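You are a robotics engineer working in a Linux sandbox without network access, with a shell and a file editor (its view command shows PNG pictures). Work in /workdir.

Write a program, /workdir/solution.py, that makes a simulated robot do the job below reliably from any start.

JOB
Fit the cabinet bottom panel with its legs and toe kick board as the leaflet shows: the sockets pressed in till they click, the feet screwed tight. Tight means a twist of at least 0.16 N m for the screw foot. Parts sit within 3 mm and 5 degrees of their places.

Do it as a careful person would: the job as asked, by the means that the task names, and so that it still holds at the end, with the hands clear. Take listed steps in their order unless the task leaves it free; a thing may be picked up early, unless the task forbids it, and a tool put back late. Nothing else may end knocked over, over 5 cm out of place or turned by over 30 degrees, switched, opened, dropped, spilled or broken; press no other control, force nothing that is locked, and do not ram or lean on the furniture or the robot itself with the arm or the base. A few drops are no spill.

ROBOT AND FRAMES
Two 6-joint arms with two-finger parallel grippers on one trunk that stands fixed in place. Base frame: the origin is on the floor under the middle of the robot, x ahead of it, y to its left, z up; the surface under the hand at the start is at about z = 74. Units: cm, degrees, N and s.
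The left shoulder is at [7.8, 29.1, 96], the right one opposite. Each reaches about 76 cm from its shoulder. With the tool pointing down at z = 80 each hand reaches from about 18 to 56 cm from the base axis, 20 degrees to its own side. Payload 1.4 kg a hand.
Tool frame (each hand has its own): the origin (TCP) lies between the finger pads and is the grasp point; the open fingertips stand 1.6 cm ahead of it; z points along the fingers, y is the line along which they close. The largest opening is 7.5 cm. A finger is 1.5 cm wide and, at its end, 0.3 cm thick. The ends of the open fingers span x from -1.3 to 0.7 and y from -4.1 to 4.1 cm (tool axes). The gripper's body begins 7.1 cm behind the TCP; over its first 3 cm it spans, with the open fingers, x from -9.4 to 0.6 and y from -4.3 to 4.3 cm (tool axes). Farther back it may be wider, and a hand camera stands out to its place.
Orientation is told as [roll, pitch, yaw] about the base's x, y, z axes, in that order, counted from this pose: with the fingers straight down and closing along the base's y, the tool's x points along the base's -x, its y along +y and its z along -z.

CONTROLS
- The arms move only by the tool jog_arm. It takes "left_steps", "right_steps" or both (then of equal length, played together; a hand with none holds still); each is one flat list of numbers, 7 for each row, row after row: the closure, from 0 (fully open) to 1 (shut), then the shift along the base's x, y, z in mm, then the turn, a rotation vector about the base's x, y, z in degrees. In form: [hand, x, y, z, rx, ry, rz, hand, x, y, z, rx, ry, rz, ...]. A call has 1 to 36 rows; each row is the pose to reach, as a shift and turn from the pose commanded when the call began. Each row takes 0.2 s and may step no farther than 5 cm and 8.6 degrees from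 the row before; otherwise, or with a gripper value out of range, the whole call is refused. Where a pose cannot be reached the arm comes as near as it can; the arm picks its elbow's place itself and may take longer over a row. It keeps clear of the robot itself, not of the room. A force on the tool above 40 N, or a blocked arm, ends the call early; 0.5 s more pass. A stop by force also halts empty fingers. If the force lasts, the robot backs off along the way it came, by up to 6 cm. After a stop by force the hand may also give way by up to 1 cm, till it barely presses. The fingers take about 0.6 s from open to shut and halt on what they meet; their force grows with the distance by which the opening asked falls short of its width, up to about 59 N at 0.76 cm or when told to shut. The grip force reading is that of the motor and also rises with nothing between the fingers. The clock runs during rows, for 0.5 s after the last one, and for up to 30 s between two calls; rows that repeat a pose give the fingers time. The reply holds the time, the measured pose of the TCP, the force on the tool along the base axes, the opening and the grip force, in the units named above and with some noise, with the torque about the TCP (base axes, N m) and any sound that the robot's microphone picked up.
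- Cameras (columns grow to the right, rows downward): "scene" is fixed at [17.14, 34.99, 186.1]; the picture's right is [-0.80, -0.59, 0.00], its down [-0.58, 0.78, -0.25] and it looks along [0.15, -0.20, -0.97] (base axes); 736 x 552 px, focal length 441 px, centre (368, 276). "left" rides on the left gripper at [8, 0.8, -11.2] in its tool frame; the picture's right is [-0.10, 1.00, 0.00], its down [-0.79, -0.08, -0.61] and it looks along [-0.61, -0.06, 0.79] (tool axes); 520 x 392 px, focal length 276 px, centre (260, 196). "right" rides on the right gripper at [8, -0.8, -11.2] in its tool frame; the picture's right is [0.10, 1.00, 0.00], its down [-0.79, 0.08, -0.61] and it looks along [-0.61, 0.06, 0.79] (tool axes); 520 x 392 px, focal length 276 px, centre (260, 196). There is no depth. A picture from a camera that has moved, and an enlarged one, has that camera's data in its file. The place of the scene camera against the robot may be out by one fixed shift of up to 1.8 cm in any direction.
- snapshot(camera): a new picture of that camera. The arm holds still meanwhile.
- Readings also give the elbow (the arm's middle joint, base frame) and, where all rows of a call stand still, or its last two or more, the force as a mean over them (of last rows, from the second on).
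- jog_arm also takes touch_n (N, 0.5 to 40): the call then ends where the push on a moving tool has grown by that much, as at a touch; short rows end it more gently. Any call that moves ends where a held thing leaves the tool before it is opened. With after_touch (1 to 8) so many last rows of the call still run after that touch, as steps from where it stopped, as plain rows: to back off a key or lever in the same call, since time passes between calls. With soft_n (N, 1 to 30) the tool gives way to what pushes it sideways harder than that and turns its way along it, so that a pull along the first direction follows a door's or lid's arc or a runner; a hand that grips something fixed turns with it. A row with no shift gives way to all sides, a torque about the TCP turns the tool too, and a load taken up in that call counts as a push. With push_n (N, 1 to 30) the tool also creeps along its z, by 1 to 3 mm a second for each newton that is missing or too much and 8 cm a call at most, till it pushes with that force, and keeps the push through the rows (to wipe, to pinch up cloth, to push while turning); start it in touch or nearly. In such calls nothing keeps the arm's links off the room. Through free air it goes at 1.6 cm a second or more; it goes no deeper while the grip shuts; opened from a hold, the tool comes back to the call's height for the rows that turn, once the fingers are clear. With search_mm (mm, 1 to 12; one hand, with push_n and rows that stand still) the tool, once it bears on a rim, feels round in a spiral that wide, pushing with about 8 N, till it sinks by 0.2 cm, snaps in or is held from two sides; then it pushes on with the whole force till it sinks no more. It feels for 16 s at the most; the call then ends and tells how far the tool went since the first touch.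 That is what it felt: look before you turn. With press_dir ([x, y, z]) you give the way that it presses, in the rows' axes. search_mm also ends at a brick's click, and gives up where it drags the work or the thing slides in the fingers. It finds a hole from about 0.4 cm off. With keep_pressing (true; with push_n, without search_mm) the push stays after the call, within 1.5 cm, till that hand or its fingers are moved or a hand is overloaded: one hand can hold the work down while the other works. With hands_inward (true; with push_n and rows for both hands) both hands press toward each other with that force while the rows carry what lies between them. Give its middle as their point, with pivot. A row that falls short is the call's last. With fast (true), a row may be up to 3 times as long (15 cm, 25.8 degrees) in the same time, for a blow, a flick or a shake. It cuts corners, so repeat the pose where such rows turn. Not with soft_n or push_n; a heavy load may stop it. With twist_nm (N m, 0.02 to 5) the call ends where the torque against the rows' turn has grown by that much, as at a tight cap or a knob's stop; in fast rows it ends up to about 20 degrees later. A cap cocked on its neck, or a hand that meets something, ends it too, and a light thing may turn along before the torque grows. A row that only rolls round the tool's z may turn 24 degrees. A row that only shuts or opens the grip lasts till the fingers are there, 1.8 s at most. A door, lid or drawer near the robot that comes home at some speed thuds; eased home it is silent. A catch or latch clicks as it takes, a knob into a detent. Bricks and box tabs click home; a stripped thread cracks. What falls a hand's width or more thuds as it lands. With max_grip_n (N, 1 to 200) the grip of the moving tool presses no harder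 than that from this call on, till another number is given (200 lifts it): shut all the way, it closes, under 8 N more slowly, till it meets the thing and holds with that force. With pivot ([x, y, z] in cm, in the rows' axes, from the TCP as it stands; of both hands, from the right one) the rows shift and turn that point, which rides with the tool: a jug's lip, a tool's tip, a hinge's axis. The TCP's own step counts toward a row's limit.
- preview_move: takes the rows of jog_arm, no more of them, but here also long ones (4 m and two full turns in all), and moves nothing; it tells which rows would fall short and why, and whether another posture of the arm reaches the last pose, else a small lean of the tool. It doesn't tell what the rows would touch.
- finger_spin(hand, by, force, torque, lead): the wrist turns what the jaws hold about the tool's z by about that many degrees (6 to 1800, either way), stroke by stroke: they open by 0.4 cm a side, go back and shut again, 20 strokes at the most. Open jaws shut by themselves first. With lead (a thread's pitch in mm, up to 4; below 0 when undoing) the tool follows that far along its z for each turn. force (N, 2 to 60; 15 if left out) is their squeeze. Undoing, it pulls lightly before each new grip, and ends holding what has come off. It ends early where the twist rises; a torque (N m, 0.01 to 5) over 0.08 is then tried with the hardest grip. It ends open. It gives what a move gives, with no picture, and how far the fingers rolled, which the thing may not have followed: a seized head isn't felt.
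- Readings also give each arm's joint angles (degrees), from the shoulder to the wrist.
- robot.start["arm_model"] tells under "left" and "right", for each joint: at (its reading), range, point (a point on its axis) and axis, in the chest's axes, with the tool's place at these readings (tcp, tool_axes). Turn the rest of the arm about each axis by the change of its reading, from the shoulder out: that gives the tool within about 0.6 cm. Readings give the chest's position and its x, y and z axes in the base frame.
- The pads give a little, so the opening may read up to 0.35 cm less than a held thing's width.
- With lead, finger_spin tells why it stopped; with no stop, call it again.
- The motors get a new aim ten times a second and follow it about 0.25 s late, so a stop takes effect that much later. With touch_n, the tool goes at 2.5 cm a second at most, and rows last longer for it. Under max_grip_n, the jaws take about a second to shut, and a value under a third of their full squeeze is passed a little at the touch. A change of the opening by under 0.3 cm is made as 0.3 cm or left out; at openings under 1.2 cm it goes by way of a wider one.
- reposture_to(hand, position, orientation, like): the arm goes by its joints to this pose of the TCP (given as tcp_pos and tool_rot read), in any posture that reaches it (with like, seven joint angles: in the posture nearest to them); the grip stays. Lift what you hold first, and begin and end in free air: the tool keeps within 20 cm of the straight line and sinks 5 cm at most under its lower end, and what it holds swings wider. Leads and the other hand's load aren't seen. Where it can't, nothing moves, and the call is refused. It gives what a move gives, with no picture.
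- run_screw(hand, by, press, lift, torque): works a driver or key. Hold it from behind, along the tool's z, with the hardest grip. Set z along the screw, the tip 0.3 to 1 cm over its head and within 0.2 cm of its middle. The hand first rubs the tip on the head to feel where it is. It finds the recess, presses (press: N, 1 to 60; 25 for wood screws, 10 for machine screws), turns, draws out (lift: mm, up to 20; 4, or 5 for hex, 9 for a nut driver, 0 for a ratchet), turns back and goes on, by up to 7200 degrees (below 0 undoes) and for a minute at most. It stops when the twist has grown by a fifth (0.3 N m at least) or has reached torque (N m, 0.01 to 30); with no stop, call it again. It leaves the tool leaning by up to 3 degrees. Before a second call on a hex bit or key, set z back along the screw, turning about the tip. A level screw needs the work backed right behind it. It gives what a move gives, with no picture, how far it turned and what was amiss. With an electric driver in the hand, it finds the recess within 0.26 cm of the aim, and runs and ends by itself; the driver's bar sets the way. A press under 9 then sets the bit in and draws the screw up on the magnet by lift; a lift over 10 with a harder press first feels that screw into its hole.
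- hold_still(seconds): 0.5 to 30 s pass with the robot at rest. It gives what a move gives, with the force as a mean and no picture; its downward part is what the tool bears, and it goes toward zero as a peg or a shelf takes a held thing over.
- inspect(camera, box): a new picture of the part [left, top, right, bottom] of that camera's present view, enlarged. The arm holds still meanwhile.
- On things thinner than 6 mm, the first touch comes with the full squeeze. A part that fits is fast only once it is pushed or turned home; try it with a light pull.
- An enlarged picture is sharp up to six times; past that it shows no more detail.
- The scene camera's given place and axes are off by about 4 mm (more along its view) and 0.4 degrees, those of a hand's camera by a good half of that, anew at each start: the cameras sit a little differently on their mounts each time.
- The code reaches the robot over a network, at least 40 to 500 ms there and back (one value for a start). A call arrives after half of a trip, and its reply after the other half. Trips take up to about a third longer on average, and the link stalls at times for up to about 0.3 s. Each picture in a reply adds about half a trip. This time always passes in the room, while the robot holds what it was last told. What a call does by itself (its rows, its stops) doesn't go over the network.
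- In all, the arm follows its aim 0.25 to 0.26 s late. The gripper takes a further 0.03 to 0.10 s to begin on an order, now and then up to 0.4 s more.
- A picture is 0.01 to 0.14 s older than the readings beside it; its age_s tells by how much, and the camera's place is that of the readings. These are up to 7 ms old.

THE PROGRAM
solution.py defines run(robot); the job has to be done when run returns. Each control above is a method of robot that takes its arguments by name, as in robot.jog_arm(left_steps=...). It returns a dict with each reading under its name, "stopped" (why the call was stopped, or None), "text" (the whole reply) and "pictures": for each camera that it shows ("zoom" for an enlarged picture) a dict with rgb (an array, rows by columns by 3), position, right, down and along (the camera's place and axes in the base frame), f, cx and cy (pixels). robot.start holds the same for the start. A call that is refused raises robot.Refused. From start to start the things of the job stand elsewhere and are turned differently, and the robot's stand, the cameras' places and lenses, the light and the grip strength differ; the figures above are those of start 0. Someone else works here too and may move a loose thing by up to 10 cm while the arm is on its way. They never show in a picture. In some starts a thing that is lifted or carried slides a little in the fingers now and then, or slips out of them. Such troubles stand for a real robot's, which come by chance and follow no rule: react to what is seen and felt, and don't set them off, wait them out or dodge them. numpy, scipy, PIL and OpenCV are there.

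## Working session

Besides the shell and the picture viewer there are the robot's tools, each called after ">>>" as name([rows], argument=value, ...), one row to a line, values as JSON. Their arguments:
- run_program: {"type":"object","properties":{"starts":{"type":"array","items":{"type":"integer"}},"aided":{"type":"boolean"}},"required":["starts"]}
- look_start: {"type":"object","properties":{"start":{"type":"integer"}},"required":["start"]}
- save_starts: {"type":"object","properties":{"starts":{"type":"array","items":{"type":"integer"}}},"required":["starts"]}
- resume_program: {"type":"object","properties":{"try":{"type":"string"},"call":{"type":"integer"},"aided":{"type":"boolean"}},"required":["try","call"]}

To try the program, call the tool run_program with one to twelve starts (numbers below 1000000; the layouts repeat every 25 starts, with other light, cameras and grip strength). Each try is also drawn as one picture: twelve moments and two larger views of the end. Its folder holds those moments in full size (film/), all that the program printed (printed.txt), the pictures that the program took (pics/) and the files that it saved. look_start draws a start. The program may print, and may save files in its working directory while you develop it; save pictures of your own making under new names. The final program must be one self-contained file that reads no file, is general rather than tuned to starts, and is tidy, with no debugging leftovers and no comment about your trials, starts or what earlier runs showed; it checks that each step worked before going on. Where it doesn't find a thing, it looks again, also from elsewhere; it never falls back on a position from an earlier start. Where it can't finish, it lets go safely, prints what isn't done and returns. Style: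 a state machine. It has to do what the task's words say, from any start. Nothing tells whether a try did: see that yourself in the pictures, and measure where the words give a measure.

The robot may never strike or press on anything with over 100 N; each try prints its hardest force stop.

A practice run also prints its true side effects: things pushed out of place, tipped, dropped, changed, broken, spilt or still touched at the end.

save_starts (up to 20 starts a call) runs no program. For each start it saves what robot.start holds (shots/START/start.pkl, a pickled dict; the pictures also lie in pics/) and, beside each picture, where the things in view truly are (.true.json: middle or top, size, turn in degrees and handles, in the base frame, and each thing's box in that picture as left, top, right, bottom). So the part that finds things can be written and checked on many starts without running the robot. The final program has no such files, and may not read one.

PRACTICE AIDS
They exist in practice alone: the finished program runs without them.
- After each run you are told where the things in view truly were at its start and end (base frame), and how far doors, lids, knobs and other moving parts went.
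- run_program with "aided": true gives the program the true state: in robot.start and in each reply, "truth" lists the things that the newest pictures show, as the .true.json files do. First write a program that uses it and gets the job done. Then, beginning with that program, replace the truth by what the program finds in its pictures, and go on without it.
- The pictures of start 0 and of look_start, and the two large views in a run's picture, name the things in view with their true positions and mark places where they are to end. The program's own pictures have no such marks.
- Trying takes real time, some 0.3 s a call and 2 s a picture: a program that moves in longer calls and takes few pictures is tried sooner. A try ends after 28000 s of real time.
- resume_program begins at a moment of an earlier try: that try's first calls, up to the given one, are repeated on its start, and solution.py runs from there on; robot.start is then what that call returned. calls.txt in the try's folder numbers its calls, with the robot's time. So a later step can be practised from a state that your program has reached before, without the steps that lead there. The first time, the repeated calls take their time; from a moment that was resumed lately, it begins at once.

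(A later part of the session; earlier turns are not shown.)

```bash
cd /workdir; cat dev/dbg.py dev/x0.py dev/x1.py; ls runs/013_start4 runs/012_start0; cat runs/012_start0/out.txt | cut -c1-220 | head -150
```

```text
# ---- development aids
import os, pickle, time
np.set_printoptions(precision=2, suppress=True, linewidth=200)
_LOG = None
CLOCK = {'t': 0, 'n': 0}
def debug(*a):
    global _LOG
    if os.path.exists('src'):
        return print(*a)
    if _LOG is None:
        _LOG = open('out.txt', 'w')
    print('[%d %.0f]' % (CLOCK['n'], CLOCK['t']), *a, file=_LOG, flush=True)
class Spy:
    def __init__(s, robot):
        s._r = robot; s.start = robot.start; s.Refused = robot.Refused; s.last = robot.start
    def __getattr__(s, name):
        def call(**k):
            r = getattr(s._r, name)(**k); CLOCK['n'] += 1; CLOCK['t'] = r.get('time_s', CLOCK['t']); s.last = r
            extra = {a: b for a, b in r.items() if not a.startswith(('left', 'right', 'chest', 'text', 'time_s', 'pictures', 'truth')) and b is not None}
            if extra and name not in ('snapshot', 'inspect'): debug('   reply', name, extra)
            return r
        return call
def keep(tag, view, items, hidden=None):
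    "saves an overlay picture"
    if os.path.exists('src'): return
    im = (255 * (view.rgb / 255) ** .6).astype('uint8')[..., ::-1].copy()
    hidden = view.hidden if hidden is None else hidden
    im[(hidden > 0) & (cv2.erode(hidden, np.ones((3, 3), 'uint8')) == 0)] = (255, 120, 0)
    k = 2 if im.shape[1] < 600 else 1.5
    im = cv2.resize(im, None, fx=k, fy=k, interpolation=cv2.INTER_CUBIC)
    for sh, T in items:
        P, _, ol = sh.seen_from(apply(inv(T), view.eye))
        for p, s in zip(view.project(apply(T, P)) * k - .5, ol):
            if abs(p).max() < 5000: cv2.circle(im, tuple(int(x) for x in p * 8), 7, (0, 0, 255) if s else (0, 255, 0), -1, cv2.LINE_AA, 3)
    cv2.imwrite('k%04d_%s.jpg' % (CLOCK['n'], tag), im, [1, 85])
def stash(tag, obj):
    if not os.path.exists('src'): pickle.dump(obj, open('s%04d_%s.pkl' % (CLOCK['n'], tag), 'wb'))
NAMES={'leg socket':SOCKETS,'plinth leg':LEGS,'kick clip':CLIPS,'screw foot':FEET,'toe kick board':BOARDS}
class Lab:
    def __init__(s,robot,names=('left','right')):
        s.r=robot=Spy(robot); s.arms=[Arm(robot,n) for n in('left','right')]
        for a in s.arms: a.park()
        s.cam=SceneCamera(robot); s.panel=s.cam.find_panel(); s.cam.look(); T=robot.last['truth']
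        true=np.round(s.panel[:2,3]/5)*5; off=np.r_[s.panel[:2,3]-true,0]; debug('panel',s.panel[:3,3],yaw_of(s.panel),s.cam.correction[:3,3])
        s.parts=[]
        for t in T:
            if t['name'] in NAMES:
                k=NAMES[t['name']]; R=rot_about('z',t['yaw']+(90 if k is CLIPS else 0))@rot_about('x',t['tilt'])
                s.parts.append([k,pose(np.array(t['centre'])+off-R@k.shape.middle,R),t['tilt']])
        s.sup=[(SLAB,s.panel),(LEG_HOLDER,shifted(s.panel,[0,-26.2,-1.8])),(SOCKET_HOLDER,shifted(s.panel,[5.8,26.6,-1.8]))]
        s.fixed=[(STAND,np.eye(4)),(LEAFLET,s.panel@pose([24,0,-1.8],rot_about('y',30)))]
        for a in s.arms:
            if a.name in names:
                calibrate(a,s.panel,s.obs(),s.things()); s.park(a)
    def things(s,but=None): return [(p[0].shape,p[1]) for p in s.parts if p is not but]
    def obs(s,but=None): return Obstacles(s.sup,s.fixed+s.things(but))
    def park(s,a):
        a.follow(route(a,pose([8,55*a.side,100],tool_axes(85*a.side)),s.obs())); a.parked=True
    def seats(s,kind,k):
        x,y=STATIONS[k]
        if kind is SOCKETS: return [s.panel@pose([x,y,-1],rot_about('z',a)) for a in(90,-90)]
        if kind is LEGS: return [s.panel@pose([x,y,1],rot_about('z',a)) for a in(0,90,180,270)]
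        if kind is CLIPS: return [s.panel@pose([x,y,2.6],rot_about('z',180))]
        if kind is FEET: return [s.panel@pose([x,y,6.75],rot_about('z',a)) for a in range(0,360,30)]
    def choose(s,kind,k,arms=None):
        best=None
        for p in s.parts:
            if p[0] is kind and p[2]==0:
                m=choose_move(arms or s.arms,kind,p[1],s.seats(kind,k),lambda:(np.zeros((0,4,4)),np.zeros(0)),s.obs(p))
                if m and (best is None or m.cost<best[1].cost): best=p,m
        return best
    def pick(s,p,k,arms=None):
        kind=p[0]; sh=kind.shape
        for it in range(2):
            m=choose_move(arms or s.arms,kind,p[1],s.seats(kind,k),lambda:(np.zeros((0,4,4)),np.zeros(0)),s.obs(p)); a=m.arm
            for b in s.arms:
                if b is not a and not b.parked: s.park(b)
            look=backed_off(p[1]@m.grip); d=step_between(a.tool,look)
            if it and norm(d[:3])<2 and norm(d[3:])<12: break
            a.open_to(m.width+FINGER_PLAY); a.follow(route(a,look,s.obs()))
            v=a.look(); T,_=best_match(v,sh,[p[1]],1.5,v.hidden); r=fit(v,sh,T,ON_TABLE); keep('pick',v,[(sh,r.frame)])
            debug('pick',kind.name,a.name,'cost %.2f'%m.cost,step_between(p[1],r.frame),'%.2f %.2f %.2f'%r[2:]); p[1]=r.frame
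        tool=p[1]@m.grip; a.line(backed_off(tool,.5),tool); debug(' at',step_between(tool,a.tool)); a.settle(tool,.12); debug(' settled',step_between(tool,a.tool),a.bias)
        a.work_fingers(0); debug(' width',a.width,step_between(tool,a.tool)); held=inv(a.tool)@p[1]
        a.line(shifted(tool,3*UP)); return m,held
    def inhand(s,a,v,sh,held):
        r=fit(v,sh,a.tool@held,[.4,.2,.4,1.5,4,4],axes=a.tool[:3,:3],reach=.5); new=inv(a.tool)@r.frame
        debug(' inhand',step_between(held,new),'%.2f %.2f %.2f'%r[2:],np.sqrt(np.diag(np.linalg.inv(r.information+1e-2*np.eye(6))))); return new
    def align(s,m,p,held,gap):
        a=m.arm; kind=p[0]; sh=kind.shape; seat=inv(s.panel)@m.target; panel=s.panel
        a.follow(route(a,shifted(m.target,(kind.rise+.5)*UP)@inv(held),s.obs(p),apply(held,sh.corners[::3])))
        for it in range(2):
            v=a.look(); held=s.inhand(a,v,sh,held); hid=v.mask(s.things(p)+[(sh,a.tool@held)],3)
            r=fit(v,PANEL,panel,[.3,.3,.2,.25,.25,.3],hid,reach=.5,expected=s.panel); panel=r.frame; keep('align',v,[(sh,a.tool@held),(PANEL,panel)],hid)
            debug(' panel',step_between(s.panel@seat,panel@seat),'%.2f %.2f %.2f'%r[2:],'part off',step_between(panel@seat,a.tool@held))
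            tool=shifted(panel@seat,gap*UP)@inv(held)
            if it==0: a.line(tool); debug(' at',step_between(tool,a.tool))
            a.settle(tool,.05,held[:3,3]); debug(' settled',step_between(tool@held,a.tool@held),a.bias)
        return panel@seat,held
    def push(s,a,seat,held,height,force,rows=4,tag=''):
        tool=shifted(seat,height*UP)@inv(held); aim=a.aim_for(tool,-force*UP,seat[:3,3])+a.bias
        aim=aim+DEAD_BAND*np.clip((aim-a.aim)/.05,-1,1); a.heard=''
        a.play(list(np.linspace(a.aim,aim,rows+1)[1:])); d=step_between(seat,a.tool@held)
        debug('  push',tag,height,force,'->',d,'F %.1f'%a.pressing(),s.r.last[a.name+'_contact_force'],a.width); return d[2]
    def release(s,a,m,seat,held,height=0):
        s.push(a,seat,held,height,0,tag='unload'); a.work_fingers(m.width+FINGER_PLAY); a.line(backed_off(a.tool))
def truths(s,kind):
    s.cam.look()
    debug('truth',[(t['centre'],t['yaw'],t['tilt']) for t in s.r.last['truth'] if NAMES.get(t['name']) is kind])
def run(robot):
    s=Lab(robot,('left',))
    for k in (2,0):
        p,m=s.choose(SOCKETS,k,s.arms[:1]); m,held=s.pick(p,k,s.arms[:1]); a=m.arm
        seat,held=s.align(m,p,held,1.35)
        z=s.push(a,seat,held,.6,1)
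        for F in (3,6,10,15,20,26,32):
            z=s.push(a,seat,held,z,F)
            if F in(6,20,32):
                v=a.look(); s.inhand(a,v,SOCKET,held); r=fit(v,PANEL,s.panel,[.3,.3,.2,.5,.5,.5],v.mask([(SOCKET,a.tool@held)],3),reach=.8); debug('   panel',step_between(seat,r.frame@inv(s.panel)@seat)); keep('push',v,[(SOCKET,a.tool@held),(PANEL,r.frame)])
            if 'click' in a.heard: break
        s.release(a,m,seat,held,z); p[1]=seat; p[2]=-1
        v=a.look(); r=fit(v,SOCKET,seat,[.3,.3,.5,3,3,3]); debug('after',step_between(seat,r.frame),r[2:]); truths(s,SOCKETS)
runs/012_start0:
calls.txt
film
film.png
k0020_pick.jpg
k0022_pick.jpg
k0029_align.jpg
k0035_align.jpg
k0043_push.jpg
k0047_push.jpg
k0050_push.jpg
k0057_pick.jpg
k0062_align.jpg
k0068_align.jpg
k0076_push.jpg
k0080_push.jpg
k0083_push.jpg
out.txt
pics
printed.txt
solution.py

runs/013_start4:
calls.txt
film
film.png
out.txt
pics
printed.txt
s0118_D.pkl
solution.py
[5 4] panel [39.78  8.87 75.8 ] -0.18535418853313398 [-0.17  0.2   0.83]
[6 12]    reply jog_arm {"left joints allow a turn about the tool's z of": [50.0, -190.0]}
[7 12] cal left [  3.31  25.8   92.85  65.3   58.34 -62.99] [-0.39  1.69 -1.47  3.12  1.56  0.58] 0.97 0.94 [ 0.26 -0.12 -0.22  0.03 -0.13  0.1 ]
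[8 14]    reply jog_arm {"left joints allow a turn about the tool's z of": [70.0, -170.0]}
[9 14] cal left [  0.85  13.64 112.17  50.5   60.01 -46.61] [0.02 0.04 0.14 1.2  0.37 0.53] 0.89 0.90 [-0.02  0.07 -0.03 -0.07 -0.1   0.08]
[10 18]    reply jog_arm {"left joints allow a turn about the tool's z of": [150.0, -100.0]}
[11 18] cal left [ 22.1  -19.94 143.82  25.11  82.38  21.66] [-0.18 -0.26  0.04 -0.3   0.35 -0.09] 0.98 0.97 [-0.02  0.07  0.01  0.   -0.11 -0.02]
[12 21]    reply jog_arm {"left joints allow a turn about the tool's z of": [180.0, -70.0]}
[13 21] cal left [ 37.24 -21.72 144.91  24.23  98.    47.39] [ 0.08  0.1   0.02 -0.04  0.06  0.3 ] 0.98 0.86 [-0.09  0.07 -0.01 -0.   -0.07  0.01]
[14 24]    reply jog_arm {"left joints allow a turn about the tool's z of": [200.0, -40.0]}
[15 24] cal left [ 61.54  25.24  94.03  66.27 124.13  69.21] [ 0.16 -0.12  0.15 -0.2   0.7  -0.29] 0.99 0.97 [ 0.01  0.04  0.05 -0.02 -0.08  0.  ]
[16 28]    reply jog_arm {"left joints allow a turn about the tool's z of": [210.0, -30.0]}
[17 28] cal left [37.3  23.63 83.2  71.54 97.37 83.54] [ 0.32 -0.04  0.04 -0.   -0.01  0.09] 0.96 0.98 [-0.02  0.05  0.03  0.09 -0.07 -0.14]
[17 28] errors [-0.72 -0.55  1.22 -0.04 -3.1  -1.99  0.07  0.08  0.03  0.46  0.49  0.6   1.31 -0.49  0.08  0.21 -0.53 -0.04 -0.   -0.    0.03 -0.3   0.    0.04] [ 0.24  0.   -0.22 -0.03 -0.25  0.18] [[-0.95 -1.49 -0.68 -
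 [ 2.76  2.21 -0.71  0.36 -0.63  1.03]
 [-0.88 -1.11  0.39 -0.04 -0.34 -1.  ]
 [-1.34 -0.05 -0.26 -1.41  0.13  1.16]
 [-0.57  0.02  1.04  0.55  1.74 -1.48]
 [ 2.52  0.77  0.54 -0.03  0.78  0.56]]
[18 34]    reply jog_arm {"left joints allow a turn about the tool's z of": [120.0, -120.0]}
[19 43]    reply jog_arm {"left joints allow a turn about the tool's z of": [150.0, -90.0]}
[20 43] pick socket left cost 0.22 [ 0.25  0.22  0.11  0.64  0.11 -0.05] 0.99 1.00 0.94
[21 48]    reply jog_arm {"left joints allow a turn about the tool's z of": [90.0, -150.0]}
[22 48] pick socket left cost 0.23 [-0.    0.06  0.    0.31  0.06  0.6 ] 0.94 1.00 0.93
[23 50]    reply jog_arm {"left joints allow a turn about the tool's z of": [90.0, -150.0]}
[23 50]  at [ 0.23  0.14  0.19  0.32 -0.23  0.12]
[24 51]    reply jog_arm {"left joints allow a turn about the tool's z of": [90.0, -150.0]}
[25 53]    reply jog_arm {"left joints allow a turn about the tool's z of": [90.0, -150.0]}
[25 53]  settled [ 0.01 -0.05  0.03  0.16  0.13 -0.23] [ 0.1   0.03 -0.27  0.08  0.13  0.23]
[26 54]    reply jog_arm {"left joints allow a turn about the tool's z of": [90.0, -150.0]}
[26 54]  width 3.8 [ 0.15 -0.04  0.27  0.3   0.39  0.04]
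[27 56]    reply jog_arm {"left joints allow a turn about the tool's z of": [90.0, -150.0]}
[28 60]    reply jog_arm {"left joints allow a turn about the tool's z of": [20.0, -220.0]}
[29 60]  inhand [ 0.24  0.11 -0.41  3.08 -0.06 16.01] 0.93 0.67 0.91 [0.01 0.02 0.02 0.3  0.36 0.45]
[29 60]  panel [ 0.04 -0.1   0.05 -0.3   0.1  -0.27] 0.74 0.48 0.66 part off [  0.13   0.12   2.48  -0.19  -1.03 -16.04]
[30 63]    reply jog_arm {"left joints allow a turn about the tool's z of": [40.0, -200.0]}
[30 63]  at [-0.1  -0.13 -0.06  0.24  0.01 -0.13]
[31 64]    reply jog_arm {"left joints allow a turn about the tool's z of": [40.0, -200.0]}
[32 66]    reply jog_arm {"left joints allow a turn about the tool's z of": [40.0, -200.0]}
[33 67]    reply jog_arm {"left joints allow a turn about the tool's z of": [40.0, -200.0]}
[34 68]    reply jog_arm {"left joints allow a turn about the tool's z of": [40.0, -200.0]}
[34 68]  settled [ 0.07  0.08  0.02 -0.17  0.3  -0.08] [ 0.23  0.02 -0.2  -0.13  0.17  0.25]
[35 68]  inhand [-0.02 -0.04 -0.06  0.71  0.33  0.69] 0.91 0.67 0.88 [0.01 0.02 0.02 0.29 0.37 0.44]
[35 68]  panel [ 0.08  0.09  0.1  -0.33  0.17 -0.03] 0.72 0.50 0.56 part off [-0.01 -0.1   1.39  0.22  0.71 -1.16]
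[36 70]    reply jog_arm {"left joints allow a turn about the tool's z of": [40.0, -200.0]}
[37 71]    reply jog_arm {"left joints allow a turn about the tool's z of": [40.0, -200.0]}
[38 72]    reply jog_arm {"left joints allow a turn about the tool's z of": [40.0, -200.0]}
[39 74]    reply jog_arm {"left joints allow a turn about the tool's z of": [40.0, -200.0]}
[39 74]  settled [-0.   -0.09  0.05 -0.19  0.09 -0.39] [ 0.28 -0.13 -0.04 -0.08  0.14  0.2 ]
[40 76]    reply jog_arm {"left joints allow a turn about the tool's z of": [40.0, -200.0]}
[40 76]   push  0.6 1 -> [-0.04 -0.01  0.78  0.11  0.09  0.27] F 1.8 [-2.5, 0.0, 3.8] 3.8
[41 77]    reply jog_arm {"left joints allow a turn about the tool's z of": [40.0, -200.0]}
[41 77]   push  0.7766978206225446 3 -> [-0.09 -0.22  0.79  0.03  0.37 -0.39] F -0.1 [-0.6, 1.1, 0.7] 3.8
[42 79]    reply jog_arm {"left joints allow a turn about the tool's z of": [40.0, -200.0]}
[42 79]   push  0.7903815924113502 6 -> [-0.05 -0.06  0.71 -0.06 -0.04  0.27] F 5.4 [0.7, 0.3, 5.2] 3.8
[43 79]  inhand [-0.01  0.03  0.09  0.08 -0.1   0.08] 0.99 0.69 0.93 [0.01 0.02 0.02 0.29 0.37 0.45]
[43 79]    panel [ 0.11  0.07  0.1  -0.35  0.21 -0.08]
[44 81]    reply jog_arm {"left joints allow a turn about the tool's z of": [40.0, -200.0]}
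[44 81]   push  0.7056151021312189 10 -> [-0.16 -0.23  0.47  0.13 -0.03 -0.38] F 8.1 [-1.6, 0.5, 9.2] 3.8
[45 83]    reply jog_arm {"left joints allow a turn about the tool's z of": [40.0, -200.0]}
[45 83]   push  0.4657397621262902 15 -> [ 0.01 -0.03  0.37  0.14 -0.13  0.22] F 14.0 [-2.5, -1.3, 15.5] 3.8
[46 85]    reply jog_arm {"left joints allow a turn about the tool's z of": [40.0, -200.0], 'heard': 'snap'}
[46 85]   push  0.37219532913900366 20 -> [-0.04 -0.11  0.01 -0.12 -0.03 -0.13] F 16.7 [2.5, -1.9, 16.3] 3.8
[47 85]  inhand [-0.06 -0.02  0.09  0.1  -0.01  0.21] 0.96 0.68 0.96 [0.01 0.02 0.02 0.29 0.38 0.44]
[47 85]    panel [ 0.05 -0.03  0.14 -0.47  0.24 -0.34]
[48 87]    reply jog_arm {"left joints allow a turn about the tool's z of": [40.0, -200.0]}
[48 87]   push  0.0127185642716654 26 -> [-0.22 -0.03 -0.11  0.09  0.   -0.  ] F 26.2 [0.6, -2.3, 25.0] 3.8
[49 89]    reply jog_arm {"left joints allow a turn about the tool's z of": [40.0, -200.0]}
[49 89]   push  -0.10550368755440331 32 -> [-0.45 -0.11 -0.34  0.27  0.5  -0.24] F 30.7 [1.3, -0.2, 30.2] 3.8
[50 89]  inhand [-0.05 -0.01  0.09  0.03 -0.18  0.19] 0.96 0.68 0.96 [0.01 0.02 0.02 0.29 0.38 0.44]
[50 89]    panel [-0.35 -0.03 -0.22 -0.23  0.83 -0.44]
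[51 91]    reply jog_arm {"left joints allow a turn about the tool's z of": [40.0, -200.0]}
[51 91]   push unload -0.34235599911826853 0 -> [-0.04 -0.06 -0.07  0.03 -0.06  0.21] F 0.2 [-2.2, -1.0, 2.0] 3.8
[52 93]    reply jog_arm {"left joints allow a turn about the tool's z of": [40.0, -200.0]}
[53 95]    reply jog_arm {"left joints allow a turn about the tool's z of": [40.0, -210.0]}
[54 95] after [-0.01 -0.1  -0.19  0.11 -0.45  0.26] (np.float64(0.9891304347826086), np.float64(1.0), 0.894399106502533)
[55 95] truth [([60.9, 40.9, 75.8], 59.0, 0), ([35.2, 20.5, 76.6], 90.0, 0), ([60.1, 50.1, 75.8], -74.0, 0), ([50.0, 32.7, 76.6], -90.0, 0)]
[56 103]    reply jog_arm {"left joints allow a turn about the tool's z of": [20.0, -220.0]}
[57 103] pick socket left cost 0.23 [ 0.16  0.04 -0.03 -0.   -0.02  0.21] 0.96 1.00 0.95
[58 106]    reply jog_arm {"left joints allow a turn about the tool's z of": [20.0, -220.0]}
[58 106]  at [ 0.04 -0.08 -0.04  0.08 -0.26  0.16]
[58 106]  settled [ 0.04 -0.08 -0.04  0.08 -0.26  0.16] [ 0.28 -0.13 -0.04 -0.08  0.14  0.2 ]
[59 108]    reply jog_arm {"left joints allow a turn about the tool's z of": [20.0, -220.0]}
[59 108]  width 3.8 [ 0.01 -0.16 -0.09  0.18 -0.05  0.1 ]
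[60 110]    reply jog_arm {"left joints allow a turn about the tool's z of": [20.0, -220.0]}
[61 112]    reply jog_arm {"left joints allow a turn about the tool's z of": [40.0, -200.0]}
[62 112]  inhand [-0.24  0.08  0.04  0.29 -0.17  1.07] 0.99 0.63 0.94 [0.01 0.02 0.02 0.27 0.43 0.51]
[62 112]  panel [ 0.04 -0.07  0.03 -0.14 -0.01 -0.14] 0.79 0.37 0.56 part off [ 0.3  -0.56  2.47 -0.21 -0.24 -0.96]
[63 114]    reply jog_arm {"left joints allow a turn about the tool's z of": [40.0, -200.0]}
[63 114]  at [ 0.09 -0.12 -0.07 -0.02  0.08 -0.04]
[64 115]    reply jog_arm {"left joints allow a turn about the tool's z of": [40.0, -200.0]}
[65 116]    reply jog_arm {"left joints allow a turn about the tool's z of": [40.0, -200.0]}
[66 118]    reply jog_arm {"left joints allow a turn about the tool's z of": [40.0, -200.0]}
[67 119]    reply jog_arm {"left joints allow a turn about the tool's z of": [40.0, -200.0]}
[67 119]  settled [-0.59 -0.22 -0.26  0.08  0.66 -0.25] [-0.09 -0.13 -0.55  0.12  0.07 -0.01]
[68 119]  inhand [ 0.02  0.02 -0.03 -0.18 -0.11 -0.23] 0.90 0.62 0.85 [0.01 0.02 0.02 0.27 0.43 0.51]
[68 119]  panel [ 0.01 -0.06  0.08 -0.22 -0.07 -0.1 ] 0.79 0.33 0.51 part off [-0.55 -0.2   1.07  0.04  0.61 -0.02]
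[69 121]    reply jog_arm {"left joints allow a turn about the tool's z of": [40.0, -200.0]}
[70 122]    reply jog_arm {"left joints allow a turn about the tool's z of": [40.0, -200.0]}
[71 123]    reply jog_arm {"left joints allow a turn about the tool's z of": [40.0, -200.0]}
[72 125]    reply jog_arm {"left joints allow a turn about the tool's z of": [40.0, -200.0]}
[72 125]  settled [-0.06  0.07 -0.13  0.06 -0.08  0.03] [-0.07 -0.08 -0.2  -0.03 -0.07 -0.06]
[73 126]    reply jog_arm {"left joints allow a turn about the tool's z of": [40.0, -200.0]}
[73 126]   push  0.6 1 -> [-0.21 -0.1   0.87  0.25  0.32 -0.06] F 2.0 [-4.3, 1.8, 3.7] 3.8
[74 128]    reply jog_arm {"left joints allow a turn about the tool's z of": [40.0, -200.0]}
[74 128]   push  0.8739185821493436 3 -> [-0.16  0.05  0.88  0.01  0.63  0.06] F 2.0 [-1.9, 0.7, 2.4] 3.8
[75 130]    reply jog_arm {"left joints allow a turn about the tool's z of": [40.0, -200.0]}
[75 130]   push  0.8770978648698531 6 -> [-0.13 -0.02  0.93 -0.05  0.2   0.02] F 6.3 [3.6, -0.5, 7.4] 3.8
[76 130]  inhand [-0.1  -0.02  0.07  0.04  0.11  0.17] 0.88 0.62 0.85 [0.01 0.02 0.02 0.27 0.43 0.51]
[76 130]    panel [ 0.03 -0.02  0.16 -0.3  -0.43  0.07]
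[77 132]    reply jog_arm {"left joints allow a turn about the tool's z of": [40.0, -200.0]}
[77 132]   push  0.9338697158402312 10 -> [-0.12  0.05  0.93 -0.1   0.09  0.1 ] F 10.5 [-2.8, -0.6, 10.4] 3.8
[78 134]    reply jog_arm {"left joints allow a turn about the tool's z of": [40.0, -200.0]}
[78 134]   push  0.9332316072803621 15 -> [-0.07 -0.15  0.98 -0.1   0.11 -0.05] F 14.9 [1.5, 1.2, 16.0] 3.8
[79 136]    reply jog_arm {"left joints allow a turn about the tool's z of": [40.0, -200.0]}
[79 136]   push  0.9774923694711077 20 -> [ 0.01  0.08  0.99 -0.2   0.09  0.21] F 19.7 [0.7, -1.0, 21.8] 3.8
[80 136]  inhand [-0.06 -0.04  0.    0.05  0.06  0.12] 0.90 0.63 0.85 [0.01 0.02 0.02 0.28 0.43 0.5 ]
[80 136]    panel [ 0.16  0.1   0.22 -0.2  -0.42  0.13]
[81 138]    reply jog_arm {"left joints allow a turn about the tool's z of": [40.0, -200.0]}
[81 138]   push  0.9874036972195768 26 -> [-0.26 -0.05  0.94 -0.11  0.56 -0.05] F 25.7 [1.5, -0.8, 26.1] 3.8
[82 140]    reply jog_arm {"left joints allow a turn about the tool's z of": [40.0, -200.0]}
[82 140]   push  0.9442353887858133 32 -> [-0.44  0.13  0.58 -0.02  0.93  0.14] F 30.7 [0.7, -1.4, 30.6] 3.8
[83 140]  inhand [-0.01 -0.    0.04 -0.08 -0.04  0.04] 0.87 0.62 0.84 [0.01 0.02 0.02 0.28 0.43 0.5 ]
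[83 140]    panel [-0.29  0.25 -0.12 -0.24 -0.01  0.37]
[84 142]    reply jog_arm {"left joints allow a turn about the tool's z of": [40.0, -200.0]}
[84 142]   push unload 0.582447972408346 0 -> [-0.01 -0.18  1.01 -0.23  0.07  0.01] F 0.2 [-3.6, 1.2, -1.0] 3.8
[85 143]    reply jog_arm {"left joints allow a turn about the tool's z of": [40.0, -200.0]}
[86 145]    reply jog_arm {"left joints allow a turn about the tool's z of": [40.0, -200.0]}
[87 145] after [0.11 0.04 0.73 0.14 2.03 0.29] (np.float64(0.8240740740740741), np.float64(1.0), 0.8582262992858887)
[88 145] truth [([60.9, 40.9, 75.8], 59.0, 0), ([35.2, 20.5, 76.6], 90.0, 0), ([60.1, 50.1, 75.8], -74.0, 0), ([47.0, 20.5, 77.5], -90.0, 2)]
```

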